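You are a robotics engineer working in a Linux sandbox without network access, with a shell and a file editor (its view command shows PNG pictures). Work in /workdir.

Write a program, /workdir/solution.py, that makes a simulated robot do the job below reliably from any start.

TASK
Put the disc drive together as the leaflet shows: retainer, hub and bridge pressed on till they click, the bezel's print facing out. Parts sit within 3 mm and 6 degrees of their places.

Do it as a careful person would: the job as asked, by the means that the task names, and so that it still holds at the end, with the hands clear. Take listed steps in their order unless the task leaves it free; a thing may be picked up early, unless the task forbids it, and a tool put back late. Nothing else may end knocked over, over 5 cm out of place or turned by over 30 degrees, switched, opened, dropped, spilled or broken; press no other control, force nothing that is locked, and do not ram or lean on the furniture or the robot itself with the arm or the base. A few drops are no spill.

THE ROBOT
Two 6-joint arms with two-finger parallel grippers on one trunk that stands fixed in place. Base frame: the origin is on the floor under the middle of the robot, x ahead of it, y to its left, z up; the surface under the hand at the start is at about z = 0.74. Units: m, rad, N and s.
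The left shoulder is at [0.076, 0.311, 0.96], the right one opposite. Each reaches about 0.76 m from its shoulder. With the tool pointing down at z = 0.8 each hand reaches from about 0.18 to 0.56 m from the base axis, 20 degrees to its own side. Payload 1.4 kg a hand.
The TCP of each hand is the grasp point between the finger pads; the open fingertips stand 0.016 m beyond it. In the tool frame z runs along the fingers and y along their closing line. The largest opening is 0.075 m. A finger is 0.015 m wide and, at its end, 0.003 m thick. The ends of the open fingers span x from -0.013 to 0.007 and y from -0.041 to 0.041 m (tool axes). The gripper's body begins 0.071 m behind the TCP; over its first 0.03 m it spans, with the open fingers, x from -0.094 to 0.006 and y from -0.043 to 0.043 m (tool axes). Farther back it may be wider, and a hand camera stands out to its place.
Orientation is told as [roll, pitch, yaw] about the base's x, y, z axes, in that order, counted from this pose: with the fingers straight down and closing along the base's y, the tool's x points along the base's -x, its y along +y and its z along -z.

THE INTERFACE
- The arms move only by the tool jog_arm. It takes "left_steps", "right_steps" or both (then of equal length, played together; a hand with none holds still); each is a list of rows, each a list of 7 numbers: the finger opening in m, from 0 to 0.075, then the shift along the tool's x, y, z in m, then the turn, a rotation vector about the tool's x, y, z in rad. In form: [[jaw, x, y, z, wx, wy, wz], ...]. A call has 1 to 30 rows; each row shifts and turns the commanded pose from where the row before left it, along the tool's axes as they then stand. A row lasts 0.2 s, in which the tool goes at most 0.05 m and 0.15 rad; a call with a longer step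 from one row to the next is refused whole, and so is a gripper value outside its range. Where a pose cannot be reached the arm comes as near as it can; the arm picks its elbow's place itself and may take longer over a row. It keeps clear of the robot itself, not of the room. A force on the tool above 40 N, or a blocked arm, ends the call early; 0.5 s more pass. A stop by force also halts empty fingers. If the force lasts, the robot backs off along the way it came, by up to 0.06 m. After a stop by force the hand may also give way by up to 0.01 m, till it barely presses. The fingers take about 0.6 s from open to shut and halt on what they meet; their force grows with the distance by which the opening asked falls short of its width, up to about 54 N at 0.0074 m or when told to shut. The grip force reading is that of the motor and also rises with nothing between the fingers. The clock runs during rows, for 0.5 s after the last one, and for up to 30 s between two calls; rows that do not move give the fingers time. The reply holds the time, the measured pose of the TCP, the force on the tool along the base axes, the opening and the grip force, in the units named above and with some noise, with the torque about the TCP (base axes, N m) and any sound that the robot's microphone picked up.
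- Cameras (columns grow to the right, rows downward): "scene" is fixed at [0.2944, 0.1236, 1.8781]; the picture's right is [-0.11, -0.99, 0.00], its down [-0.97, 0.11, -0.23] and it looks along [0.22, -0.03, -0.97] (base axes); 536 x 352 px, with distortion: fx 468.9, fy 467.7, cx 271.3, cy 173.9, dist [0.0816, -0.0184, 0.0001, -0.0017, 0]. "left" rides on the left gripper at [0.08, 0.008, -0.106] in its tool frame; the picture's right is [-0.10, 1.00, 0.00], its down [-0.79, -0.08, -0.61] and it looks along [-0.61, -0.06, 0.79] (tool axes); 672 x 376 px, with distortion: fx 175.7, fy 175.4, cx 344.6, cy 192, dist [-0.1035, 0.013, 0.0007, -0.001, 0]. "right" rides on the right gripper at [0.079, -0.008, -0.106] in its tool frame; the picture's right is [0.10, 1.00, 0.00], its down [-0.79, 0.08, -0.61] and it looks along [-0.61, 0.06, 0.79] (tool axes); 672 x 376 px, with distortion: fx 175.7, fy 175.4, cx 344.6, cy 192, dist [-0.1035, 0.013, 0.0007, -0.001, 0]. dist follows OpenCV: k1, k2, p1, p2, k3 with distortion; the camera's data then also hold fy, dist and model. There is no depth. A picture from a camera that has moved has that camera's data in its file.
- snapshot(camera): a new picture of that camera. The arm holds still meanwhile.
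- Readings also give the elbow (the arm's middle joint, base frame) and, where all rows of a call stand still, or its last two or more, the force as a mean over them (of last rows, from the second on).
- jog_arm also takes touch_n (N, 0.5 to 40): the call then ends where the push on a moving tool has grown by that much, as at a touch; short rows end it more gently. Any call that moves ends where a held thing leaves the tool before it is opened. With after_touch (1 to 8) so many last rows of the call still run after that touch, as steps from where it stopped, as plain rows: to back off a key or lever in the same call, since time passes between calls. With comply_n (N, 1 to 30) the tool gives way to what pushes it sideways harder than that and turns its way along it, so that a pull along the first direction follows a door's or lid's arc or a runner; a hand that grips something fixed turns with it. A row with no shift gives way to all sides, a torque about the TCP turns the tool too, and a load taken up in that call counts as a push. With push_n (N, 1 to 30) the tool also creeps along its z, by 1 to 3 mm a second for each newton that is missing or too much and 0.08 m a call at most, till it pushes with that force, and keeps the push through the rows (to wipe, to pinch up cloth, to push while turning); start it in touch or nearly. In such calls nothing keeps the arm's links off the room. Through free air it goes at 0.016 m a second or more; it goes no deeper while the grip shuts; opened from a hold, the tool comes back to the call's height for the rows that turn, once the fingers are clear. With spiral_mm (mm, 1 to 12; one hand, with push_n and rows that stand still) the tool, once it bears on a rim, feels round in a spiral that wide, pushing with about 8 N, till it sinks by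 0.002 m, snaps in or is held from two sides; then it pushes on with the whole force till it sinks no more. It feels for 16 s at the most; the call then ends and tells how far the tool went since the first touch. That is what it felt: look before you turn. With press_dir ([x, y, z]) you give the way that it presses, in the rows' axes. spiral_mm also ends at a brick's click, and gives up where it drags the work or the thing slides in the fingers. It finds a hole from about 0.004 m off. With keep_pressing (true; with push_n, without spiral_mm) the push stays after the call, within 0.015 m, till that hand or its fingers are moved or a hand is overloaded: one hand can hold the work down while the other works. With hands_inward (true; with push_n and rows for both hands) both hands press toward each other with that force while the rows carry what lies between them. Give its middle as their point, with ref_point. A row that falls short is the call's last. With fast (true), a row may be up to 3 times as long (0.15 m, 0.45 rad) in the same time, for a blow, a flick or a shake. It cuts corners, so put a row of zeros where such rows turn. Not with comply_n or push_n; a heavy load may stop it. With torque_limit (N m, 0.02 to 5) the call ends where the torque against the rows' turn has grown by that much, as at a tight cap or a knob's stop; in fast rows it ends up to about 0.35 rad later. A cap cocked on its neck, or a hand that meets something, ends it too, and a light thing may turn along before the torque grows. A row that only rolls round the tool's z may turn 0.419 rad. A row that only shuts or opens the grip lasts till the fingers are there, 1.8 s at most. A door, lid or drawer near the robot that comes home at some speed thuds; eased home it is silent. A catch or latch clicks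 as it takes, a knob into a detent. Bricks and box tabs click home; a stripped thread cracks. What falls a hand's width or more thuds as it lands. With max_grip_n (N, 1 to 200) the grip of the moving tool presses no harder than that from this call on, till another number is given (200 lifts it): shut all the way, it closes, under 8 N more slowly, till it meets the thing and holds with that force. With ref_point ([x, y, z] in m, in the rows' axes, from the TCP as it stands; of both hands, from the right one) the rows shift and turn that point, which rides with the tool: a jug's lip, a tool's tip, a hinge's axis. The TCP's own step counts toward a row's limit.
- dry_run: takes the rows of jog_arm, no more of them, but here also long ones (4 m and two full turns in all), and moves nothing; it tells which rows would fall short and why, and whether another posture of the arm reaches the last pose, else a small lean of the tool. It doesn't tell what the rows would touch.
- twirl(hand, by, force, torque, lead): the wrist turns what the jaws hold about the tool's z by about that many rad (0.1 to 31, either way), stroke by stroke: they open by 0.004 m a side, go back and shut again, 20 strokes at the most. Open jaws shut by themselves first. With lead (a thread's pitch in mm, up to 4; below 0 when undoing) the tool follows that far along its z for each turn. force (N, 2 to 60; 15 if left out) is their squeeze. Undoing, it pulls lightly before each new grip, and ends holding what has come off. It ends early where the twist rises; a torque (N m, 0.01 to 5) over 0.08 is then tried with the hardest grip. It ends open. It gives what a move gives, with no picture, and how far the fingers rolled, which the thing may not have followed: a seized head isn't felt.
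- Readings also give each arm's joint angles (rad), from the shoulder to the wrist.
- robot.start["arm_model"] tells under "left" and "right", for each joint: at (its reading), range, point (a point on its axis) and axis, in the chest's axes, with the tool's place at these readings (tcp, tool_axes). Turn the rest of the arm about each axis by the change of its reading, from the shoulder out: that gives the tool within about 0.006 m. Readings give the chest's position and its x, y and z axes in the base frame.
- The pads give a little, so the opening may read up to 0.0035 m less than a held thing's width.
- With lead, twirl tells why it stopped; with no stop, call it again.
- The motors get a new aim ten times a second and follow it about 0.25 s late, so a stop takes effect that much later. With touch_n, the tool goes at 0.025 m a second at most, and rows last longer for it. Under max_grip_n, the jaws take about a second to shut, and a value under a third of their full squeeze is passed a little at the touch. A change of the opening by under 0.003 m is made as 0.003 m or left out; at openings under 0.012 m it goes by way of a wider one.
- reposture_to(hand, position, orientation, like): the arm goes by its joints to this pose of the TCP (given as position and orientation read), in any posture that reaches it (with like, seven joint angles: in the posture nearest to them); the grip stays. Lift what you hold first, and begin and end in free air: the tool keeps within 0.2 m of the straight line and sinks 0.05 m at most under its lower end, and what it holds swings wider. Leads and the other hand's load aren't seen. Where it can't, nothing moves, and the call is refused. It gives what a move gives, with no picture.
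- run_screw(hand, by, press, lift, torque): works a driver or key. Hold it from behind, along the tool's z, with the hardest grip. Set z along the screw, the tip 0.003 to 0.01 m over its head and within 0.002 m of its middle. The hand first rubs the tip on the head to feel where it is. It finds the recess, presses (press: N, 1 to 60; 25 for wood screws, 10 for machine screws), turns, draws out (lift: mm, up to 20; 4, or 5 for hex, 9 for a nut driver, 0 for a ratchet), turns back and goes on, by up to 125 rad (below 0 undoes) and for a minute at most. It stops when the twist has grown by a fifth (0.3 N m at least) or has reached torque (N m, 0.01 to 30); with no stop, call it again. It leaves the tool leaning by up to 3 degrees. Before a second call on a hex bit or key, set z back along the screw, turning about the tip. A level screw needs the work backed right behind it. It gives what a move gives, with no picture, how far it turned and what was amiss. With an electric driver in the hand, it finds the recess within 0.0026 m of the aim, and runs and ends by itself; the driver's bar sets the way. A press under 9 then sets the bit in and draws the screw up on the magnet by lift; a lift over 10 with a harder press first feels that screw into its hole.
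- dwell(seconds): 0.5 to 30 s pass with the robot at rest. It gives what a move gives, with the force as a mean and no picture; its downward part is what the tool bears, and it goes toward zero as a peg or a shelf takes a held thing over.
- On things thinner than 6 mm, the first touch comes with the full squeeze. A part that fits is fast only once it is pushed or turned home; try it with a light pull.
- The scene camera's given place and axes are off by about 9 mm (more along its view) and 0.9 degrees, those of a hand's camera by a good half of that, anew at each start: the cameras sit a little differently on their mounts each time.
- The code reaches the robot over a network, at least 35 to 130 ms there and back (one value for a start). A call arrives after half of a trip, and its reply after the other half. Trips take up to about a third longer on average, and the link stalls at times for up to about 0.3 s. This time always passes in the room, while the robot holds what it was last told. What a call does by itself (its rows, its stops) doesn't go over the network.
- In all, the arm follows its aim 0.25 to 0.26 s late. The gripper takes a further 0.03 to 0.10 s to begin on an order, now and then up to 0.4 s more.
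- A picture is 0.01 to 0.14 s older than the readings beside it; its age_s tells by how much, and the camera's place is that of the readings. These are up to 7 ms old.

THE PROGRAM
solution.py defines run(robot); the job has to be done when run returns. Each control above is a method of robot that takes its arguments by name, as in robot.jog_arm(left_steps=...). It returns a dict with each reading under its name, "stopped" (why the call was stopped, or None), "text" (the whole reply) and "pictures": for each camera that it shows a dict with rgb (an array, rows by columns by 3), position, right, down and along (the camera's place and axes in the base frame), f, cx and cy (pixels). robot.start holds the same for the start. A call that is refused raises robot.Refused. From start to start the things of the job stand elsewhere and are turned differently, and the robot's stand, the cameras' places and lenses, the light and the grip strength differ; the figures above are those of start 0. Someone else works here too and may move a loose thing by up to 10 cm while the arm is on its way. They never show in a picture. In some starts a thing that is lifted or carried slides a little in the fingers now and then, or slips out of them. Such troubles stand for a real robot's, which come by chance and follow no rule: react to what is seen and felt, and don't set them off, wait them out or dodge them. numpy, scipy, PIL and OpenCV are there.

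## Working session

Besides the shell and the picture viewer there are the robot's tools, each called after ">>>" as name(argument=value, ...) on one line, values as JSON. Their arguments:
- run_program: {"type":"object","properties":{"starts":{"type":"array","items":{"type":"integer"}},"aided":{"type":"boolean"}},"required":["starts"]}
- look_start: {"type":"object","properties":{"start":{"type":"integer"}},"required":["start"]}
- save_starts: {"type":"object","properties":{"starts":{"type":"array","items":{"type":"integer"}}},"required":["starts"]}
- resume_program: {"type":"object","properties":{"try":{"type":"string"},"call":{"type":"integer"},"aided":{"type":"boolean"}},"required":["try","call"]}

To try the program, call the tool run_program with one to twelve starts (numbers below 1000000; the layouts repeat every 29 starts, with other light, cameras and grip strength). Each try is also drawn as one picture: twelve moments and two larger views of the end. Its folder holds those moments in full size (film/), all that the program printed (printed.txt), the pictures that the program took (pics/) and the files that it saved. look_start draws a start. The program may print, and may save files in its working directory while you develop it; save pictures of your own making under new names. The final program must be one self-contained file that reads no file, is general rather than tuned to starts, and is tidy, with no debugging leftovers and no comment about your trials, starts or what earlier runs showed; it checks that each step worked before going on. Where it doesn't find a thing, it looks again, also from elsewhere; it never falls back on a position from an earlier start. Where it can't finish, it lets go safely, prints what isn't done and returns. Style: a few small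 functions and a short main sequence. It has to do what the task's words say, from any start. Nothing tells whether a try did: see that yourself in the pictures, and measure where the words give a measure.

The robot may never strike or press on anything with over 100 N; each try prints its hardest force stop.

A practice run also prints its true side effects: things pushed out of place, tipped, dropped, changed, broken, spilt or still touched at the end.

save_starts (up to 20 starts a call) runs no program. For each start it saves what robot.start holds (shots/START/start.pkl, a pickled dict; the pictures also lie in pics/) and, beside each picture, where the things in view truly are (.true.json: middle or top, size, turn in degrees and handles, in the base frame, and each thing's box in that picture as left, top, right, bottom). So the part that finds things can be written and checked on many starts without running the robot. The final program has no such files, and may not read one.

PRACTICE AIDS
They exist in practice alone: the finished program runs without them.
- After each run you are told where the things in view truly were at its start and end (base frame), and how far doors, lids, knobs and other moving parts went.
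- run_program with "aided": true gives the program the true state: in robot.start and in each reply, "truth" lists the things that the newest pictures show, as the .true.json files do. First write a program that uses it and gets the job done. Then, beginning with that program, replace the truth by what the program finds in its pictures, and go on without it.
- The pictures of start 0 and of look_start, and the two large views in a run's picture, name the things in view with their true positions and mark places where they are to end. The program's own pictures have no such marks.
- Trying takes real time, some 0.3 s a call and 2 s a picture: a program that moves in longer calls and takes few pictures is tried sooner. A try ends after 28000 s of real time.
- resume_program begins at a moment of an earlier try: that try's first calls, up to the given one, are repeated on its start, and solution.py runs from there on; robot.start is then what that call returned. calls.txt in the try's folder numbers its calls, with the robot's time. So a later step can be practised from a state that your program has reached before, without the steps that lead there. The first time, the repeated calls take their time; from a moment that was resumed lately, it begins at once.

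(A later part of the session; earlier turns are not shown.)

```bash
cd /workdir && cat src/a_geo.py src/b_vis.py
```

```text
"""Assemble the disc drive with two arms, guided by the hand cameras."""
import functools
import itertools
import re
from dataclasses import dataclass

import cv2
import numpy as np
from scipy.spatial import ConvexHull
from scipy.spatial.transform import Rotation

MM = 1e-3
TABLE = 0.7405
norm = np.linalg.norm


# ---------------------------------------------------------------- poses (4 x 4 matrices)

def turn(v):
    return cv2.Rodrigues(np.array(v, float))[0]


def pose(p=(0, 0, 0), R=None):
    T = np.eye(4)
    T[:3, 3] = p
    if R is not None:
        T[:3, :3] = R
    return T


def inv(T):
    return pose(-T[:3, :3].T @ T[:3, 3], T[:3, :3].T)


def apply(T, points):
    return np.asarray(points, float) @ T[:3, :3].T + T[:3, 3]


def unit(v):
    return v / (norm(v, axis=-1, keepdims=True) + 1e-12)


def step(x):
    return pose(x[:3], turn(x[3:]))


def unstep(T):
    return np.r_[T[:3, 3], Rotation.from_matrix(T[:3, :3]).as_rotvec()]


def flat(x, y, z, yaw=0.0):
    return pose((x, y, z), turn((0, 0, yaw)))


def up(height):
    return pose((0, 0, height))


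def yaw_of(T):
    return np.arctan2(T[1, 0], T[0, 0])


def tilt_of(T):
    return np.arccos(np.clip(T[2, 2], -1, 1))


def wrap(angle):
    return (angle + np.pi) % (2 * np.pi) - np.pi


def adjoint(T):
    """Turns a small step in the axes of T into one in the outer axes."""
    A = np.zeros((6, 6))
    A[:3, :3] = A[3:, 3:] = T[:3, :3]
    A[:3, 3:] = np.cross(T[:3, 3], T[:3, :3].T).T
    return A


def spread(xy, z, tilt, yaw):
    return np.diag([xy * MM, xy * MM, z * MM, tilt, tilt, yaw])
# ---------------------------------------------------------------- fitting solid models to pictures

class Shape:
    """A union of coloured convex solids (corners in mm) with sample points along their edges."""

    def __init__(self, *solids):
        self.solids, self.corners, edges = [], [], []
        for corners, colour in solids:
            v = np.array(corners, float) * MM
            hull, middle = ConvexHull(v), v.mean(0)
            planes = np.unique(hull.equations.round(7), axis=0)
            self.solids.append((planes, middle, norm(v - middle, axis=1).max(), np.array(colour) / 255))
            self.corners.extend(v)
            for f, g in ((f, g) for f, near in enumerate(hull.neighbors) for g in near if f < g):
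                n1, n2 = hull.equations[[f, g], :3]
                if n1 @ n2 < 0.9999:
                    a, b = v[np.intersect1d(hull.simplices[f], hull.simplices[g])]
                    n = int(np.ceil(norm(b - a) / (2 * MM)))
                    edges += [(a + (b - a) * (t + 0.5) / n, (b - a) / n, n1, n2) for t in range(n)]
        self.corners = np.array(self.corners)
        self.points, self.along, self.n1, self.n2 = np.array(edges).transpose(1, 0, 2)

    def distance(self, points):
        """About how far each point lies outside the shape."""
        return np.min([(points @ planes[:, :3].T + planes[:, 3]).max(1) for planes, *_ in self.solids], axis=0)

    def cast(self, eye, rays, depth, colour):
        for planes, middle, radius, paint in self.solids:
            to = middle - eye
            t = rays @ to
            i = np.flatnonzero((to @ to - t * t < radius ** 2) & (t - radius < depth))
            if len(i):
                slope = rays[i] @ planes[:, :3].T + 1e-12
                t = -(planes[:, :3] @ eye + planes[:, 3]) / slope
                enter = np.where(slope < 0, t, -1)
                face, near = enter.argmax(1), enter.max(1)
                hit = (near > 0) & (near < np.where(slope > 0, t, 9).min(1)) & (near < depth[i])
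                depth[i[hit]] = near[hit]
                colour[i[hit]] = paint * (0.5 + 0.5 * np.maximum(planes[face[hit], 2:3], 0))


def cast(scene, rays):
    """Depth and colour (nan for none) that rays meet in a list of (shape, pose in the camera)."""
    depth, colour = np.full(len(rays), 9.0), np.full((len(rays), 3), np.nan)
    for shape, T in scene:
        shape.cast(inv(T)[:3, 3], rays @ T[:3, :3], depth, colour)
    return depth, colour


def likeness(seen, colour):
    d = np.nan_to_num(np.log((seen + 0.1) / (colour + 0.1)))
    return np.exp(-0.5 * ((d.mean(-1) / 0.6) ** 2 + d.var(-1) / 0.2 ** 2))


class View:
    """One picture. The poses that its methods take are in the camera's axes."""

    def __init__(self, picture):
        self.rgb = picture['rgb']
        self.img = cv2.GaussianBlur(self.rgb.astype(np.float32) / 255, (0, 0), 0.5)
        self.focal = np.array([picture['f'], picture['fy']])
        self.centre = np.array([picture['cx'], picture['cy']])
        self.dist = picture['dist']
        self.pose, self.hand = np.eye(4), []

    def pixels(self, Q):
        z = np.maximum(Q[..., 2], 1e-3)
        x, y = Q[..., 0] / z, Q[..., 1] / z
        r = np.minimum(x * x + y * y, 20)
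        k1, k2, p1, p2 = self.dist[:4]
        g = 1 + k1 * r + k2 * r * r
        return np.stack([x * g + 2 * p1 * x * y + p2 * (r + 2 * x * x),
                         y * g + 2 * p2 * x * y + p1 * (r + 2 * y * y)], -1) * self.focal + self.centre

    def sees(self, Q, margin=2):
        uv = self.pixels(Q)
        inside = ((uv > margin) & (uv < np.array(self.rgb.shape[1::-1]) - 1 - margin)).all(-1)
        return inside & (Q[..., 2] > 0.25 * norm(Q, axis=-1))

    def sample(self, uv):
        return cv2.remap(self.img, uv.astype(np.float32), None, cv2.INTER_CUBIC, borderMode=cv2.BORDER_REPLICATE)

    def outline(self, shape, T, others):
        """The visible edge points: place, pixel, normal, length and the colours on either side."""
        look = shape.points - inv(T)[:3, 3]
        a, b = (look * shape.n1).sum(1) < 0, (look * shape.n2).sum(1) < 0
        i = np.flatnonzero((a != b) | (a & ((shape.n1 * shape.n2).sum(1) < 0.75)))
        i = i[self.sees(apply(T, shape.points[i]))]
        Q, t = apply(T, shape.points[i]), shape.along[i] @ T[:3, :3].T
        uv, d = self.pixels(Q), self.pixels(Q + t / 2) - self.pixels(Q - t / 2)
        n, aside = unit(d[:, ::-1] * [1, -1]), unit(np.cross(Q, t)) * 1e-4
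        aside *= (0.7 / (((self.pixels(Q + aside) - uv) * n).sum(1) + 1e-9))[:, None]
        depth, colour = cast([(shape, T), *others], unit(np.r_[Q, Q - aside, Q + aside]))
        _, lo, hi = colour.reshape(3, -1, 3)
        ok = (depth[:len(Q)] > norm(Q, axis=1) - 0.3 * MM) & ~(norm(hi - lo, axis=1) < 0.08)
        ok &= np.isfinite(lo[:, 0]) | np.isfinite(hi[:, 0])
        return [v[ok] for v in (shape.points[i], uv, n, np.minimum(norm(d, axis=1), 3), lo, hi)]

    def edges_near(self, uv, n, lo, hi, reach):
        """Offsets and strengths of the picture's edges along each normal."""
        at = uv[:, None] + np.arange(-reach - 2.5, reach + 2.6, 0.5)[:, None] * n[:, None]
        along = n[:, None, ::-1] * [0.7, -0.7]
        seen = np.maximum(self.sample(at + along) + self.sample(at - along), 0) / 2
        lo, hi = lo[:, None], hi[:, None]
        slope = (seen[:, 6:-4] - seen[:, 4:-6]) / np.sqrt(cv2.blur(seen.mean(2), (41, 1))[:, 5:-5, None] + 0.03)
        before, after = np.where(np.isnan(lo), seen[:, :-10], lo), np.where(np.isnan(hi), seen[:, 10:], hi)
        sure = np.isfinite(hi + lo)[..., 0] | (norm(after - before, axis=2) > 0.35)
        hue = unit(after + 0.03) - unit(before + 0.03)
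        g = np.where(sure, (slope * unit(after - before)).sum(2), norm(slope, axis=2))
        g = np.where(norm(hue, axis=2) > 0.3, np.minimum(norm(slope, axis=2), 4 * (slope * unit(hue)).sum(2)), g)
        g = np.maximum(g, 0)
        like = 0.3 + 0.7 * likeness(seen[:, 3:-9], lo) * likeness(seen[:, 9:-3], hi)
        a, b, c = g[:, :-2], g[:, 1:-1], g[:, 2:]
        offset = np.arange(0.5 - reach, reach - 0.4, 0.5) + np.clip((c - a) / np.maximum(2 * b - a - c, 1e-6), -1, 1) / 4
        return offset, ((b > a) & (b >= c)) * like * b * b / (b * b + 0.05 ** 2)

    def fit(self, shape, T0, B, others, reach, x):
        """Pose, quality (0 to 1) and covariance of a shape near T0; B is its spread in its own axes."""
        for R in (reach, max(3, reach // 3), 3, 3)[reach <= 3:]:
            T = T0 @ step(B @ x)
            P, uv, n, w, lo, hi = self.outline(shape, T, others)
            if len(P) < 8:
                return T0, 0.0, B @ B.T
            offset, strength = self.edges_near(uv, n, lo, hi, R)
            g = np.stack([((self.pixels(apply(T, P + 1e-5 * e)) - uv) * n).sum(1) * 1e5 for e in np.eye(3)], 1)
            J, rows = np.c_[g, np.cross(P, g)] @ B, np.arange(len(P))
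            dx = best_shift(J, strength, w, x, R) if R > 3 else 0 * x
            for sigma in (1.3, 1, 0.8, 0.6, 0.6):
                like = strength * np.exp(-0.5 * ((offset - (J @ dx)[:, None]) / sigma) ** 2)
                best = rows, like.argmax(1)
                W = w * like[best] / (like.sum(1) + 0.15) * strength[best]
                H = J.T @ (J * W[:, None]) + np.eye(len(x))
                dx = np.linalg.solve(H, J.T @ (W * offset[best]) - x)
            x = x + dx
        self.marks = dict(uv=uv + n * (J @ dx)[:, None], l=like[best])  # DEV
        return T0 @ step(B @ x), w @ like[best] / w.sum(), B @ np.linalg.solve(H, B.T)


def best_shift(J, strength, w, x, reach):
    """Random search, coarse to fine, for the step that lays most edge points on edges."""
    rng = np.random.default_rng(0)
    some = rng.permutation(len(J))[:400]
    J, rows, dx = J[some], np.arange(len(some)), 0 * x
    C = np.linalg.inv(np.eye(len(x)) + J.T @ J / len(J) / (reach / 2.5) ** 2)
    for blur in np.geomspace(reach / 5, 0.7, 4):
        table = cv2.GaussianBlur(strength[some], (0, 1), 2 * blur, borderType=cv2.BORDER_CONSTANT) * 5 * blur
        table = np.minimum(table, 1) * w[some, None] / w[some].sum()
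        table[:, [0, -1]] = 0
        X = np.vstack([dx, dx + rng.standard_normal((1200, len(x))) @ np.linalg.cholesky(C).T])
        column = np.clip((2 * (X @ J.T + reach) - 0.5).astype(int), 0, table.shape[1] - 1)
        best = X[np.argsort(0.003 * ((x + X) ** 2).sum(1) - table[rows, column].sum(1))[:30]]
        dx = best[:3].mean(0) if blur > 0.8 else best[0]
        C = (best - dx).T @ (best - dx) / 30 + 0.05 * C
    return dx


def locate(view, shape, guess, B, others=(), tries=1, good=0.55):
    """Fit a shape near a guess; all poses are in the base frame here."""
    eye = inv(view.pose)
    T0, others = eye @ guess, view.hand + [(s, eye @ T) for s, T in others]
    P = shape.points[::7]
    P = P[view.sees(apply(T0, P), -30)]
    if len(P) == 0:
        return guess, 0.0, B @ B.T
    moves = [view.pixels(apply(T0 @ step(b), P)) - view.pixels(apply(T0, P)) for b in B.T]
    reach = int(np.clip(2 * np.median(np.sqrt(np.square(moves).sum((0, 2)))), 3, 28))
    rng, best = np.random.default_rng(1), None
    for attempt in range(tries):
        found = view.fit(shape, T0, B, others, reach, rng.standard_normal(B.shape[1]) * (attempt > 0))
        if best is None or found[1] > best[1]:
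            best = found
            marks = getattr(view, 'marks', None)  # DEV
        if best[1] > good:
            break
    view.__dict__.setdefault('shown', []).append(marks)  # DEV
    return view.pose @ best[0], best[1], best[2]


def on_hole(view, T, height):
    """Shift a pose sideways so that the hole in the part's top lies on the dark spot in the picture."""
    if not height:
        return T
    y, x = np.mgrid[-30:31, -30:31] / 5
    seen = view.sample(view.pixels(apply(inv(view.pose) @ T, np.dstack([x, y, 0 * x + height]) * MM))).sum(2)
    r = np.hypot(x, y)[10:-10, 10:-10]
    spot, ring = np.clip(2.4 - r, 0, 1), (r > 2.4) & (r < 4)
    darkness = cv2.matchTemplate(seen, np.float32(spot / spot.sum() - ring / ring.sum()), cv2.TM_CCORR)
    at = np.array(cv2.minMaxLoc(darkness)[2]) / 5 - 2
    return T @ pose((*at * MM, 0)) if norm(at) < 1.9 else T
```

```bash
cd /workdir && cat src/c_models.py src/c_parts.py
```

```text
# ---------------------------------------------------------------- models of the parts and the gripper (mm)

BLACK, DARK, HOLE, ANY = (55, 52, 54), (45, 45, 45), (20, 20, 20), (np.nan,) * 3
STEEL, TIN, BRASS, MOTOR = (110, 110, 110), (125, 122, 118), (170, 140, 65), (130, 125, 100)
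WHITE, GREY, SLATE = (205, 205, 195), (125, 128, 130), (75, 74, 78)
ORANGE, BLUE, RED, YELLOW = (190, 100, 35), (40, 100, 170), (170, 45, 40), (195, 160, 45)


def box(x0, x1, y0, y1, z0, z1, colour):
    return list(itertools.product((x0, x1), (y0, y1), (z0, z1))), colour


def lathe(x, y, rings, colour):
    angles = np.linspace(0, 2 * np.pi, 12 if rings[0][0] < 4 else 28, endpoint=False)
    return [(x + r * np.cos(a), y + r * np.sin(a), z) for a in angles for r, z in rings], colour


def drum(x, y, z0, z1, r, colour):
    return lathe(x, y, [(r, z0), (r, z1)], colour)


def spot(x, y, z, r, colour):
    return drum(x, y, z - 0.5, z + 0.05, r, colour)


def pin(x, y, z0, z1):
    return lathe(x, y, [(1.5, z0), (1.5, z1 - 1.2), (0.6, z1)], STEEL)


def frame_shape():
    solids = [box(-74.5, 74.5, -106.6, 106.6, 0, 3.8, BLACK), box(-74.5, 74.5, 103.3, 106.6, 3.8, 21, BLACK),
              drum(-58.4, -56, 3.8, 10.2, 4.5, BRASS), box(43, 62.7, -70.8, -41, 3.8, 5, (45, 85, 50)),
              box(49.6, 56.8, -62.5, -49.2, 5, 9.7, WHITE)]
    for k in (-1, 1):
        solids += [box(71 * k, 74.5 * k, -106.6, 106.6, 3.8, 21, BLACK),
                   box(62 * k, 74.5 * k, -7.8, 19.4, 3.8, 45.8, BLACK),
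                   box(58 * k, 71 * k, -106.6, -102.6, 3.8, 21, BLACK),
                   box(58 * k, 71 * k, -91.1, -87.1, 3.8, 21, BLACK),
                   pin(68 * k, 6, 45.8, 54), pin(40 * k, -10, 3.8, 22), pin(40 * k, 80, 3.8, 22)]
    for x, boss, tip in ((-36, 5, 20), (-10, 9.8, 25), (19, 14.5, 36)):
        solids += [drum(x, -56, 3.8, boss, 5, BLACK), pin(x, -56, boss, tip)]
    return Shape(*solids)


def deck_shape():
    solids = [box(-50, 50, -55, 55, 0, 2.6, TIN), drum(0, -29, 2.6, 14, 12, MOTOR), pin(0, -29, 14, 22),
              box(-15.5, 15.5, 2, 33.5, 2.6, 16.4, SLATE), box(-8, 8, 9.3, 25.3, 16.4, 17.4, BLACK),
              spot(0, 17.3, 17.4, 3, BLUE), box(-8, 8, 33.5, 51, 2.6, 2.9, (170, 105, 45)),
              ([(35 + x, z, 7 + y) for x, y, z in drum(0, 0, 5, 27, 5, None)[0]], MOTOR)]
    for k in (-1, 1):
        solids += [spot(40 * k, y, 2.6, 2.8, ANY) for y in (-45, 45)]
        solids += [box(16.9 * k, 22.1 * k, y - 2.6, y + 2.6, 2.6, 10, (35, 35, 35)) for y in (-8.9, 50.2)]
    return Shape(*solids)


def gear_shape(radius, colour):
    return Shape(drum(0, 0, 0, 4, radius, colour), drum(0, 0, 4, 14, 7.2, colour), spot(0, 0, 14, 2.2, HOLE))


def damper_shape(colour):
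    return Shape(lathe(0, 0, [(6, 0), (7, 1.2), (7, 9.5), (6, 10.7)], colour), spot(0, 0, 10.7, 2.2, HOLE))


@functools.cache
def gripper_shape(opening, mirror):
    """The fingers and their rail in the tool's axes."""
    half, solids = opening / MM / 2, []
    for k in (-1, 1):
        root = (5.02, -94, 3.91, 23.98, -68.01) if k == mirror else (5.75, -94, 3.91, 25.27, -61.13)
        cuts = [(5.32, -6.86, 0.17, 2.92, 15.5), (4.31, -24.29, 0.12, 7.6, -8.08),
                (6.03, -67.14, 3.85, 23.39, -50.97), root]
        rings = [[(x - 0.49 * k * mirror, k * (y + half), z + 0.61 * k * mirror) for x in (x0, x1) for y in (y0, y1)]
                 for x0, x1, y0, y1, z in cuts]
        solids += [(a + b, DARK) for a, b in zip(rings, rings[1:])]
    return Shape(*solids, box(-27, 5, mirror * (half - 35), mirror * (half + 5), -68, -63.2, DARK),
                 box(-21.7, 4.3, mirror * (half - 35), mirror * (half - 5), -79, -68, DARK),
                 box(-14.9, -2.9, -mirror * 37.9, mirror * 42, -80.7, -69.7, DARK))


FRAME, DECK = frame_shape(), deck_shape()
RETAINER = Shape(lathe(0, 0, [(7, 0), (7, 10), (6, 11)], RED))
HUB = Shape(drum(0, 0, 0, 9, 14, BLACK), lathe(0, 0, [(7.5, 9), (5, 13)], BRASS))
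CLAMP = Shape(drum(0, 0, 0, 8, 9, (120, 120, 115)), drum(0, 0, 8, 16.5, 15.8, WHITE), spot(0, 0, 16.5, 9, ANY))
BRIDGE = Shape(box(-75, 75, -19, 19, 0, 7.5, SLATE), spot(0, 0, 7.5, 11, ANY),
               spot(-68, 0, 7.5, 2.3, HOLE), spot(68, 0, 7.5, 2.3, HOLE))
BEZEL = Shape(box(-70, 70, -5, 5, 0, 28, (160, 160, 160)), box(39, 53, -5.1, -4, 8, 14, (60, 140, 240)),
              box(-64, 64, -5.1, -4, 22, 24, (70, 70, 70)))
PALM = Shape(box(-85, -16, -46, 46, -100, -73, DARK), box(-16, -8, -46, 46, -100, -86, DARK),
             drum(-44, 0, -170, -93, 31, DARK))
CAMERA = Shape(box(64, 100, -22, 22, -130, -92, DARK), box(-15, 64, -10, 10, -135, -105, DARK))
ROUND, ACROSS, ALONG = np.arange(24) * np.pi / 12, (0, np.pi), (np.pi / 2, -np.pi / 2)


@dataclass
class Hold:
    point: tuple                 # where the fingertips go (mm)
    width: float                 # what lies between them (mm)
    yaws: tuple = tuple(ROUND)
    rests: bool = True           # whether the fingertips rest on something there
    leans: tuple = (0,)          # how far the closing line may slope


@dataclass(eq=False)
class Part:
    name: str
    shape: Shape
    seat: tuple                  # its place in the frame (mm)
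    depth: float                 # how far it slides down there (mm)
    holds: list                  # the first is the one for seating it
    turns: int = 0               # in how many yaws it fits; 0 for a round part
    clicks: bool = False
    hole: float = 0              # the height of the dark hole in its top (mm)
    pose: np.ndarray = None      # where it was last seen
    cov: np.ndarray = None
    gripped: np.ndarray = None   # its pose in the tool's axes as it was felt
    in_hand: np.ndarray = None   # its pose in the tool's axes while it is held
    in_frame: np.ndarray = None  # its pose in the frame's axes once it is mounted

    @property
    def radius(self):
        return norm(self.shape.corners[:, :2], axis=1).max()

    def spread(self, xy, z, tilt, yaw):
        return spread(xy, z, tilt, yaw if self.turns else 1e-4)


def frame_part():
    return Part('frame', FRAME, (0, 0, 0), 0, [Hold((x, 6, 27), 12.5, ALONG, False) for x in (-68.3, 68.3)]
                + [Hold((x, 6, 25), 27, ACROSS, False) for x in (-68.3, 68.3)], 1)


def leaflet():
    """The parts in the order of the leaflet's steps."""
    small, pinion = [Hold((0, 0, 0), 14)], [Hold((0, 0, 4), 14)]
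    deck = [Hold((0, 17.7, 2.6), 31.5, ACROSS), Hold((0, -29, 2.6), 24)]
    bridge = [Hold((x, 0, 0), 38, ACROSS) for x in (0, -45, 45)] + [Hold((x, 0, 0), 65, ALONG) for x in (-43, 43)]
    bezel = [Hold((x, 0, 0), 10, ACROSS, leans=np.arange(-8, 9) / 10) for x in (0, -45, 45)]
    blue, orange = damper_shape(BLUE), damper_shape(ORANGE)
    return [Part('blue damper', blue, (-40, 80, 4), 18, small, hole=10.7),
            Part('blue damper', blue, (40, 80, 4), 18, small, hole=10.7),
            Part('orange damper', orange, (-40, -10, 4), 18, small, hole=10.7),
            Part('orange damper', orange, (40, -10, 4), 18, small, hole=10.7),
            Part('white gear', gear_shape(17.3, WHITE), (-36, -56, 5), 15, pinion, hole=14),
            Part('yellow gear', gear_shape(19.2, YELLOW), (-10, -56, 10), 15, pinion, hole=14),
            Part('grey gear', gear_shape(22.3, GREY), (19, -56, 15), 21, pinion, hole=14),
            Part('retainer', RETAINER, (19, -56, 29), 7, small, clicks=True),
            Part('deck', DECK, (0, 35, 15), 7, deck, 1),
            Part('hub', HUB, (0, 6, 29), 8, [Hold((0, 0, 0), 28)], clicks=True),
            Part('bridge', BRIDGE, (0, 6, 46), 8, bridge, 2, clicks=True),
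            Part('clamp', CLAMP, (0, 6, 46), 8, [Hold((0, 0, 10), 32, rests=False)]),
            Part('bezel', BEZEL, (0, -97, 4), 17, bezel, 1)]
```

```bash
cd /workdir && cat src/d_arm.py src/e_cell.py src/f_table.py
```

```text
# ---------------------------------------------------------------- one arm

JOINTS = [0, 1, 3, 4, 5, 6]
SHOULDER, ELBOW, WRIST = 1, 2, 3
DOWN = np.diag([-1.0, 1, -1])
TIP = np.array([-0.5, 0, 15.5]) * MM
STIFFNESS = np.array([80, 80, 80, 10, 10, 10])
LEAST_STEP = np.array([5, 7, 12, 0.8, 0.8, 1.5]) * 1e-3


class Trouble(Exception):
    """A step did not work out."""


class Arm:
    """Kinematics and joint moves. self.error holds the joint offsets and the shift of the arm's foot."""

    def __init__(self, robot, side, start):
        model, chest = start['arm_model'][side], np.array(start['chest position'])
        self.robot, self.side, self.mirror = robot, side, 1 if side == 'left' else -1
        self.zero, self.limits = np.array(model['at'])[JOINTS], np.array(model['range'])[JOINTS] + [0.05, -0.05]
        self.limits[ELBOW, 0] = 0.5
        self.pivots, self.axes = np.array(model['point'])[JOINTS] + chest, unit(np.array(model['axis'])[JOINTS])
        self.home = pose(model['tcp'] + chest, Rotation.from_matrix(np.transpose(model['tool_axes'])).as_matrix())
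        square = np.array([0, 0, 1, 1, 1, 0]) * np.pi / 2
        self.home, self.axes, self.pivots = self.chain(square)
        self.zero, self.error, self.slack, self.held = square, np.zeros(12), np.eye(4), None
        self.friction = np.array([[-10, -30, -18, -20, -14, -17], [10, 23, 16, 18, 14, 17]]) * 1e-3
        self.read(start)
        self.aim, self.jaw, self.clicks = self.q, self.width, 0
        self.usual = self.inverse(pose((0.4, 0.15 * self.mirror, 0.85), DOWN))

    def read(self, reply):
        self.q = np.array(reply[self.side + '_joint angles'])[JOINTS]
        self.width = reply[self.side + '_grip_width']
        self.force = np.array(reply[self.side + '_wrist_force'])  # DEV

    def chain(self, q):
        T, axes, pivots = np.eye(4), [], []
        for axis, pivot, angle in zip(self.axes, self.pivots, q - self.zero):
            axes.append(T[:3, :3] @ axis)
            pivots.append(apply(T, pivot))
            R = turn(axis * angle)
            T = T @ pose(pivot - R @ pivot, R)
        return T @ self.home, np.array(axes), np.array(pivots)

    def forward(self, q):
        return self.chain(q)[0]

    def jacobian(self, q):
        """How the fingertips shift and turn with each joint."""
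        T, axes, pivots = self.chain(q)
        return np.c_[np.cross(axes, apply(T, TIP) - pivots), axes].T

    def inverse(self, goals):
        """Joint angles for one pose or many; out of reach, the elbow comes out stretched beyond its limit."""
        wrist = np.r_[self.pivots[5, :2], self.pivots[4, 2]]
        motion = goals @ inv(self.home)
        x, y, z = (motion[..., :3, :] @ np.r_[wrist, 1] - self.pivots[0]).T
        swing = np.arctan2(y, x)
        level = (motion[..., 0, :3] + 1j * motion[..., 1, :3]).T * np.exp(-1j * swing)
        pitch, sway = np.arctan2(level[2].real, motion[..., 2, 2]), -np.arcsin(np.clip(level[2].imag, -1, 1))
        foot, upper, fore, hand = np.diff([*self.pivots[:4], wrist], axis=0) @ [1, 0, 1j]
        span = np.hypot(x, y) + 1j * z - foot - hand * np.exp(-1j * pitch)
        bend = (abs(span) ** 2 - abs(upper) ** 2 - abs(fore) ** 2) / (2 * abs(upper * fore))
        elbow = np.angle(fore / upper) + np.arccos(np.clip(bend, -1, 1))
        shoulder = np.angle((upper + fore * np.exp(-1j * elbow)) / span)
        turns = [swing, shoulder, elbow, pitch - shoulder - elbow, sway, np.arctan2(level[0].imag, level[1].imag)]
        return self.zero + np.sign(self.axes.sum(1)) * np.transpose(turns)

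    def footing(self, error):
        drift = self.forward(self.usual)[:3, 3] - self.forward(self.usual + error[:6])[:3, 3]
        return pose(self.pivots[0] + drift) @ step(error[6:]) @ pose(-self.pivots[0])

    def true_pose(self, q, error):
        return self.footing(error) @ self.forward(q + error[:6])

    @property
    def tool(self):
        """Where the tool truly is; self.slack is what the latest picture added to the readings."""
        return self.true_pose(self.q, self.error) @ self.slack

    def solve(self, goals):
        """The joint readings at which the tool truly is at a pose, or at each of many."""
        return self.inverse(inv(self.footing(self.error)) @ goals @ inv(self.slack)) - self.error[:6]

    def margin(self, q):
        """How far the joints stay from their limits."""
        return np.minimum(q - self.limits[:, 0], self.limits[:, 1] - q).min(-1)

    def rows(self, aims):
        poses = [self.forward(q) for q in (self.aim, *aims)]
        return {self.side + '_steps': [[float(self.jaw), *unstep(inv(A) @ B).tolist()] for A, B in zip(poses, poses[1:])]}

    def allows(self, aims):
        """Whether the robot's own body leaves room for these joint aims."""
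        return 'fall short' not in self.robot.dry_run(**self.rows(aims))['text']

    def play(self, aims, **options):
        """Send joint aims, one a row."""
        path = [self.aim]
        for q in np.clip(aims, *(self.limits + [-0.045, 0.045]).T):
            way = unstep(inv(self.forward(path[-1])) @ self.forward(q))
            path += list(np.linspace(path[-1], q, int(max(norm(way[:3]) / 0.046, norm(way[3:]) / 0.142)) + 2)[1:])
        for first in range(1, len(path), 30):
            part = path[first:first + 30]
            if not self.allows(part):
                raise Trouble('the arm would meet the robot')
            reply = self.robot.jog_arm(**self.rows(part), **options)
            self.read(reply)
            self.aim = self.q if reply['stopped'] else part[-1]
            self.clicks += len(re.findall('snap|click', reply['text']))
            heard(self, reply, part)  # DEV
            if reply['stopped']:
                raise Trouble(reply['stopped'])

    def lead(self, way):
        """How far the aim must run ahead of each joint that is to turn that way."""
        return np.where(way > 0, self.friction[1], self.friction[0])

    def follow(self, path, rest=2):
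        """Go along joint positions. The last row takes the strain off, so that nothing creeps on."""
        ways = np.diff([self.q, *path], axis=0)
        aims = [q + self.lead(way) for q, way in zip(path, ways)]
        aims += aims[-1:] * rest + [path[-1] + self.friction.mean(0)]
        self.play(np.where(abs(ways).max(0) > 1e-6, aims, self.ease()))

    def ease(self):
        """The present aim, less any strain."""
        slack = self.q + self.friction.mean(0)
        return np.where(abs(self.aim - slack) < 0.008, self.aim, slack)

    def share(self, way, still):
        """The same motion of the fingertips, as nearly as it goes with some joints left still."""
        J = self.jacobian(self.q + way / 2) * np.array([1, 1, 0.05 if still[SHOULDER] else 1, 0.02, 0.02, 0.1])[:, None]
        return np.linalg.lstsq(J * ~still, J @ way, rcond=1e-9)[0] * ~still

    def nudge(self, way):
        """A small step in free air, from which the joints' friction is learnt."""
        way = way * (abs(way) >= LEAST_STEP)
        goal = self.q + way
        self.follow([goal])
        log('   nudge', way * 1e3, 'left', (goal - self.q) * 1e3)  # DEV
        for j in np.flatnonzero(way):
            k = int(way[j] > 0)
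            size = abs(self.friction[k, j] + 0.3 * np.clip(goal[j] - self.q[j], -0.012, 0.012))
            self.friction[k, j] = np.sign(way[j]) * np.clip(size, 0.002, 0.05)

    def glide(self, *goals, pace=0.012):
        """Go along straight lines through poses nearby."""
        poses = [self.tool]
        for goal in goals:
            way = unstep(inv(poses[-1]) @ goal)
            n = int(max(norm(way[:3]) / pace, norm(way[3:]) / 0.1)) + 1
            poses += [poses[-1] @ step(way * (i + 1) / n) for i in range(n)]
        path = self.solve(poses[1:])
        if self.margin(path[-1]) < -0.02:
            raise Trouble('out of reach')
        still = abs(path - self.q).max(0) < LEAST_STEP
        self.follow([self.q + self.share(q - self.q, still) for q in path])

    def travel(self, goal):
        """Go by the joints to a pose, the fingertips never below the straight line."""
        end = self.solve(goal)
        if self.margin(end) < -0.02:
            raise Trouble('out of reach')
        speed = self.jacobian((self.q + end) / 2) @ (end - self.q)
        n = int(max(norm(speed[:3]) / 0.035, norm(speed[3:]) / 0.13)) + 1
        height = lambda q: apply(self.forward(q), TIP)[2]
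        path = []
        for t in np.r_[np.arange(0.5, n), n] / n:
            q = self.q + t * (end - self.q)
            sag = (1 - t) * height(self.q) + t * height(end) - height(q)
            q[SHOULDER] += max(sag, 0) / min(self.jacobian(q)[2, SHOULDER], -0.1)
            path.append(q)
        self.follow(path)

    def grip(self, jaw, **options):
        self.jaw = jaw
        self.play([self.ease()], **options)
# ---------------------------------------------------------------- both arms, their cameras and the frame

PLAY = np.array([3, 3, 4, 5, 5, 4]) * 1e-3


class Cell:
    """Keeps the frame's pose and both arms' reading errors in one Kalman filter."""

    def __init__(self, robot, start):
        self.robot = robot
        self.arms = [Arm(robot, side, start) for side in ('left', 'right')]
        sigma = [0.015, 0.02, 0.02, 0.05, 0.04, 0.03] + [0.005] * 3 + [0.008] * 3
        self.cov = np.diag(np.square(sigma * 2 + [0.05, 0.05, 0.0005, 0.003, 0.003, 0.2]))
        self.frame, self.parts = frame_part(), leaflet()
        self.rng, self.whim = np.random.default_rng(0), 0.0
        for arm in self.arms:
            picture = start['pictures'][arm.side]
            axes = np.transpose([picture[k] for k in ('right', 'down', 'along')])
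            arm.mount = inv(arm.forward(arm.q)) @ pose(picture['position'], Rotation.from_matrix(axes).as_matrix())
            view = View(picture)
            view.pose = arm.mount
            T, quality, _ = locate(view, gripper_shape(arm.width, arm.mirror), np.eye(4),
                                   adjoint(arm.mount) @ spread(3, 6, 0.0055, 0.0055), tries=12, good=0.6)
            arm.mount = inv(T) @ arm.mount
            log('mount', arm.side, quality, unstep(T) * 1e3)  # DEV

    def scene(self, but=None):
        """Shape and pose of everything that is known."""
        for arm in self.arms:
            if arm.held:
                arm.held.pose = arm.tool @ arm.held.in_hand
        for part in self.parts:
            if part.in_frame is not None:
                part.pose = self.frame.pose @ part.in_frame
        return [(p.shape, p.pose) for p in [self.frame, *self.parts] if p is not but and p.pose is not None]

    def jostle(self):
        """The frame may have been pushed a little."""
        self.cov[24:, 24:] += spread(1.5, 0.05, 0.0005, 0.012) ** 2

    def frame_moved(self):
        self.frame.pose = flat(*self.frame.pose[:2, 3], TABLE, yaw_of(self.frame.pose))
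        self.cov[24:] = self.cov[:, 24:] = 0
        self.cov[24:, 24:] = spread(6, 0.5, 0.005, 0.04) ** 2

    def look(self, arm, track=True):
        reply = self.robot.snapshot(camera=arm.side)
        view = View(reply['pictures'][arm.side])
        view.truth = reply.get('truth')  # DEV
        eye = inv(arm.mount)
        view.hand = [(gripper_shape(arm.width, arm.mirror), eye), (PALM, eye)]
        arm.slack = np.eye(4)
        view.pose = arm.tool @ arm.mount
        view.quality = self.track(arm, view) if track else 0
        record(self, arm, view)  # DEV
        return view

    def track(self, arm, view):
        """Fit the frame in a picture and learn from it."""
        own = slice(0, 12) if arm is self.arms[0] else slice(12, 24)
        seen = lambda q, error: inv(arm.true_pose(q, error) @ arm.mount) @ self.frame.pose
        expect = inv(seen(arm.q, arm.error))
        H = np.c_[np.zeros((6, 24)), np.eye(6)]
        H[:, own] = np.transpose([unstep(expect @ seen(arm.q, arm.error + 1e-5 * e)) * 1e5 for e in np.eye(12)])
        loose = H[:, own][:, :6] * PLAY
        S = H @ self.cov @ H.T + loose @ loose.T + spread(0.5, 0.5, 0.002, 0.002) ** 2
        others = self.scene(but=self.frame)
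        T, quality, cov = locate(view, FRAME, self.frame.pose, np.linalg.cholesky(S) * 1.5, others, tries=3)
        if quality < 0.45:
            T, quality, cov = locate(view, FRAME, self.frame.pose, np.linalg.cholesky(S) * 5, others, tries=4)
        if quality < 0.45:
            return 0
        miss, in_camera = unstep(inv(self.frame.pose) @ T), inv(view.pose) @ T
        S = S + 4 * cov
        odd = miss @ np.linalg.solve(S, miss)
        K = self.cov @ H.T @ np.linalg.inv(S * max(1, odd / 15))
        change, self.cov = K @ miss, self.cov - K @ H @ self.cov
        for i, each in enumerate(self.arms):
            each.error = each.error + change[12 * i:12 * i + 12]
        self.frame.pose = self.frame.pose @ step(change[24:])
        view.pose = self.frame.pose @ inv(in_camera)
        arm.slack = inv(arm.true_pose(arm.q, arm.error)) @ view.pose @ inv(arm.mount)
        view.odd = odd  # DEV
        return quality
# ---------------------------------------------------------------- a map of the table

CORNER, GRAIN, CELLS = np.array([0.15, -0.6]), 2 * MM, (350, 600)


def footprint(shape, T):
    return cv2.convexHull(np.int32((apply(T, shape.corners)[:, 1::-1] - CORNER[::-1]) / GRAIN + 0.5))


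class Table:
    def __init__(self):
        self.plain = np.ones(CELLS, np.uint8)

    def room(self, things, places, shape):
        """How far a shape would stay, at each place, from the things and from uneven ground."""
        free = self.plain.copy()
        for thing in things:
            cv2.fillConvexPoly(free, footprint(*thing), 0)
        room = cv2.distanceTransform(free, cv2.DIST_L2, 5) * GRAIN
        points = np.r_[shape.points[::len(shape.points) // 80 + 1], [[0, 0, 0]]]
        i, j = np.int32((places[:, :2, :3] @ points.T + (places[:, :2, 3] - CORNER)[..., None]) / GRAIN).swapaxes(0, 1)
        return room[i, j].min(1)
```

```bash
cd /workdir && cat src/g_plan.py src/h_move.py
```

```text
# ---------------------------------------------------------------- choosing grasps and places

PITCHES = -np.arange(19) / 20
BENCH = flat(0.345, 0, TABLE, -np.pi / 2)  # here both hands reach the frame with their fingers upright
GAPE = 16 * MM


@dataclass(eq=False)
class Grasp:
    arm: Arm
    hold: Hold
    tool: np.ndarray  # the tool's pose in the part's axes
    opening: float
    lean: float
    cost: float


def hold_pose(hold, yaw, pitch, lean=0):
    """Tool pose and opening with the lowest corner of the fingertips at the hold's height and the pads around it."""
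    x = (6.5 * min(1, -pitch / 0.5) - 1.5) * MM
    tool = up((5.3 * MM - x) * np.sin(-pitch)) @ pose(R=turn((0, pitch, 0)) @ DOWN) @ pose((-x, 0, -TIP[2]))
    opening = min(hold.width * MM + GAPE + 24 * MM * abs(np.sin(lean)), 0.075)
    height = (opening / 2 + 3 * MM) * abs(np.sin(lean))
    slope = pose((0, (14 * MM - height) * np.tan(lean), height), turn((lean, 0, 0)))
    return flat(*np.array(hold.point) * MM, yaw) @ slope @ tool, opening


def clutter(cell, part):
    """Edge points of everything else."""
    return np.vstack([apply(T, shape.points[::2]) for shape, T in cell.scene(but=part)] + [cell.obstacles])


def clearance(arm, tool, opening, points):
    local = apply(inv(tool), points)
    local = local[(abs(local - [0, 0, -0.07]) < [0.115, 0.075, 0.1]).all(1)]
    if len(local) == 0:
        return 0.02
    return min(0.02, *(s.distance(local).min() for s in (gripper_shape(opening, arm.mirror), PALM, CAMERA)))


def strain(arm, tools):
    """How awkward each tool pose is: near the joints' limits, the trunk or the table."""
    q = arm.solve(tools)
    margin = np.minimum(arm.margin(q), arm.margin(arm.solve(up(0.03) @ tools)))
    camera, rail = (tools @ [0.085, 0, -0.112, 1]).T, (tools @ [-0.08, 0, -0.085, 1]).T
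    excess = [0.15 - margin, (1.2 - q[:, ELBOW]) / 2, q[:, ELBOW] - 2.45, 10 * (0.21 - np.minimum(camera[0], rail[0])),
              10 * (TABLE + 0.035 - camera[2])]
    cost = 4 * np.maximum(excess, 0).sum(0) + 0.15 * abs(q[:, 5])
    return np.where((margin > 0.02) & (camera[2] > TABLE + 0.015), cost, np.inf)


def crowding(arm, tool, opening, points):
    return 3 * np.exp(-clearance(arm, tool, opening, points) / 0.004)


def grasps(cell, part, at, holds, pitches, most=60):
    """The ways to take a part that lies at a pose, the best first."""
    points, found = clutter(cell, part), []
    points = points[norm(points - at[:3, 3], axis=1) < 0.2 + part.radius]
    for hold in holds:
        ways = np.array(list(itertools.product(hold.yaws, pitches, hold.leans if pitches is PITCHES else [0])))
        tools, openings = zip(*(hold_pose(hold, *way) for way in ways))
        for arm in cell.arms:
            costs = strain(arm, at @ tools) + 1.5 * norm(ways[:, 1:] * [1, 2], axis=1) + 0.5 * (hold is not holds[0])
            costs += cell.whim * cell.rng.random(len(costs))
            found += [Grasp(arm, hold, tools[i], openings[i], ways[i, 2], costs[i] + crowding(arm, at @ tools[i], openings[i], points))
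                      for i in np.argsort(costs)[:most] if np.isfinite(costs[i])]
    return sorted(found, key=lambda grasp: grasp.cost)


def seating(cell, part, arm, tool, frame):
    """Cost and pose (in the frame's axes) of the best way to seat a part that is held like this."""
    yaws = np.arange(part.turns) * np.pi if part.turns else ROUND
    seats = np.array([flat(*np.array(part.seat) * MM, yaw) for yaw in yaws])
    points = apply(frame @ inv(cell.frame.pose), clutter(cell, part))
    far = norm(points[:, :2] - apply(frame @ seats[0] @ tool, TIP)[:2], axis=1)
    points = points[(far > 11 * MM) & (far < 0.07) & (points[:, 2] > apply(frame @ seats[0] @ tool, TIP)[2] + 2 * MM)]
    tools = frame @ seats @ tool
    costs = strain(arm, tools)
    for i in np.flatnonzero(np.isfinite(costs)):
        costs[i] += 0.3 * crowding(arm, tools[i], (part.holds[0].width + 10) * MM, points)
    return costs.min(), seats[costs.argmin()]


def plan_seating(cell, part):
    """A nearly upright grasp with which the part can go straight to its seat, and that seat."""
    plans = []
    for pitch in PITCHES[:5]:
        found = grasps(cell, part, part.pose, part.holds[:1], [pitch])
        for arm in cell.arms:
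            for grasp in [g for g in found if g.arm is arm][:2 if part.turns else 1]:
                cost, seat = seating(cell, part, arm, grasp.tool, cell.frame.pose)
                plans.append((grasp.cost + 2 * cost, grasp, seat))
    return min(plans, key=lambda plan: plan[0], default=(np.inf, None, None))


def free_places(cell, part):
    """Poses on the table with room around them, and how handy each is for seating the part later."""
    places = np.array([flat(x, y, TABLE, yaw) for x, y, yaw in cell.rng.uniform([0.27, -0.4, -np.pi], [0.55, 0.4, np.pi], (4000, 3))])
    taken = [(shape, T) for shape, T in cell.scene(but=part)] + [(FRAME, BENCH)]
    room = cell.table.room(taken, places, part.shape)
    handy = np.full(len(places), np.inf)
    for arm, yaw in itertools.product(cell.arms, part.holds[0].yaws[::1 if part.turns else 4]):
        tool = hold_pose(part.holds[0], yaw, 0)[0]
        handy = np.minimum(handy, strain(arm, places @ tool) + 2 * seating(cell, part, arm, tool, BENCH)[0])
    cost = np.minimum(handy, 4 + 10 * abs(places[:, 1, 3])) + 8 * np.exp(-room / 0.008)
    return places[room > 0.008], cost[room > 0.008]


def best_place(cell, part, arm, tool, places, costs):
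    """Cost and pose of the best of some places to put a part that is held like this."""
    costs, points = costs + strain(arm, places @ tool), clutter(cell, part)
    options = [(costs[i] + crowding(arm, places[i] @ tool, 0.05, points), i) for i in np.argsort(costs)[:12]]
    cost, i = min(options)
    return cost, places[i]


def plan_shift(cell, part, places, costs):
    """A grasp and one of the places to carry the part to."""
    found = grasps(cell, part, part.pose, part.holds, PITCHES)
    plans = [(grasp, *best_place(cell, part, grasp.arm, grasp.tool, places, costs)) for grasp in found[:8] + found[8::6]]
    grasp, cost, place = min(plans, key=lambda plan: plan[0].cost + plan[1], default=(None, np.inf, None))
    if not np.isfinite(cost):
        raise Trouble(f'the {part.name} is out of reach')
    log('SHIFT', part.name, grasp.arm.side, grasp.hold.point, 'tilt', np.pi - tilt_of(grasp.tool), 'lean', grasp.lean, 'cost', grasp.cost, cost, 'elbow', grasp.arm.solve(part.pose @ grasp.tool)[2], part.pose[:2, 3], '->', place[:2, 3])  # DEV
    return grasp, place
# ---------------------------------------------------------------- careful moves

SAFE = TABLE + 0.08


def raised(arm, tool, height):
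    """A pose above the tool's with the fingertips at that height, drawn back and leant as far as the reach needs."""
    tip = apply(tool, TIP)
    out = unit((tip - arm.pivots[0]) * [1, 1, 0])
    top = np.r_[tip[:2], height]
    ways = sorted(itertools.product(np.arange(0, 0.2, 0.005), np.arange(0, 0.5, 0.05)), key=lambda w: w[0] + 0.3 * w[1])
    for back, lean in ways:
        T = pose(top - back * out, turn(lean * np.cross(out, (0, 0, 1)))) @ pose(-tip) @ tool
        if arm.margin(arm.solve(T)) > 0.02:
            return T
    raise Trouble('out of reach')


def rise(arm, height=SAFE):
    now = apply(arm.tool, TIP)[2]
    if now < height - 0.01:
        arm.glide(raised(arm, arm.tool, min(now + 0.028, height)), raised(arm, arm.tool, height))


def go_over(cell, arm, tool, height=SAFE):
    for other in cell.arms:
        if other is not arm:
            park(other)
    rise(arm, height)
    arm.travel(raised(arm, tool, height))


def park(arm):
    aside = flat(0.26, 0.42 * arm.mirror, 0.92, 0.3 * arm.mirror) @ pose(R=DOWN)
    if norm(arm.tool[:3, 3] - aside[:3, 3]) > 0.05:
        rise(arm, TABLE + 0.13)
        arm.travel(aside)


def line_up(arm, measure, tolerance, span=0.0):
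    """Bring the tool to where a turn of the shoulder alone lowers it onto the measured goal; returns how far."""
    for attempt in range(16):
        way = arm.solve(measure()) - arm.q
        J = arm.jacobian(arm.q)
        way = arm.share(way, (abs(way) < 2 * LEAST_STEP) & [True, False, True, False, False, False])
        height, gap = -J[2, SHOULDER] * way[SHOULDER], -J[2] @ way
        way[SHOULDER] = 0
        off = J @ way
        level = 1.5 * MM < height < 8 * MM
        log('  line_up', attempt, 'height', height * 1e3, 'off', off * 1e3)  # DEV
        if level and norm(off[:2]) + span * abs(off[5]) < tolerance * (1 + attempt / 8):
            return height
        if gap < 0.5 * MM:
            way, height, level = 0 * way, gap, False
        way[SHOULDER] = 0 if level else (5 * MM - height) / J[2, SHOULDER]
        arm.nudge(way)
    raise Trouble('the hand does not settle')


def sink(arm, depth):
    """Lower the tool by the shoulder alone, the wrist ready to give way; returns how far it fell short."""
    start, way = arm.q, np.zeros(6)
    lever = -arm.jacobian(start)[2, SHOULDER]
    way[SHOULDER] = depth / lever
    aim = arm.ease()
    aim[SHOULDER] = (start + way + arm.lead(way))[SHOULDER]
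    aim[WRIST] += 0.4 * arm.friction[0, WRIST]
    arm.play([aim - way * t for t in (0.75, 0.5, 0.25, 0, 0)])
    short = depth - lever * (arm.q - start)[SHOULDER]
    log('  sink', depth * 1e3, 'short', short * 1e3, (arm.q - start) * 1e3)  # DEV
    return short


def touch_down(arm, height):
    """Sink until something bears the hand."""
    for depth in (height + 7 * MM, 8 * MM, 8 * MM):
        if sink(arm, depth) > 5 * MM:
            return
    raise Trouble('the hand met nothing')


def press(arm, force):
    """Push straight down with about that force."""
    way = -force * arm.jacobian(arm.q)[2] / STIFFNESS
    way[SHOULDER:WRIST] += arm.lead(way)[SHOULDER:WRIST]
    start = arm.q
    arm.play([start + way * t for t in (0.2, 0.4, 0.6, 0.8, 1, 1, 1)])
    log('  press', force, arm.force, arm.jacobian(arm.q) @ (arm.q - start) * 1e3, arm.clicks)  # DEV
    arm.play([(arm.aim + arm.ease()) / 2, arm.ease()])
```

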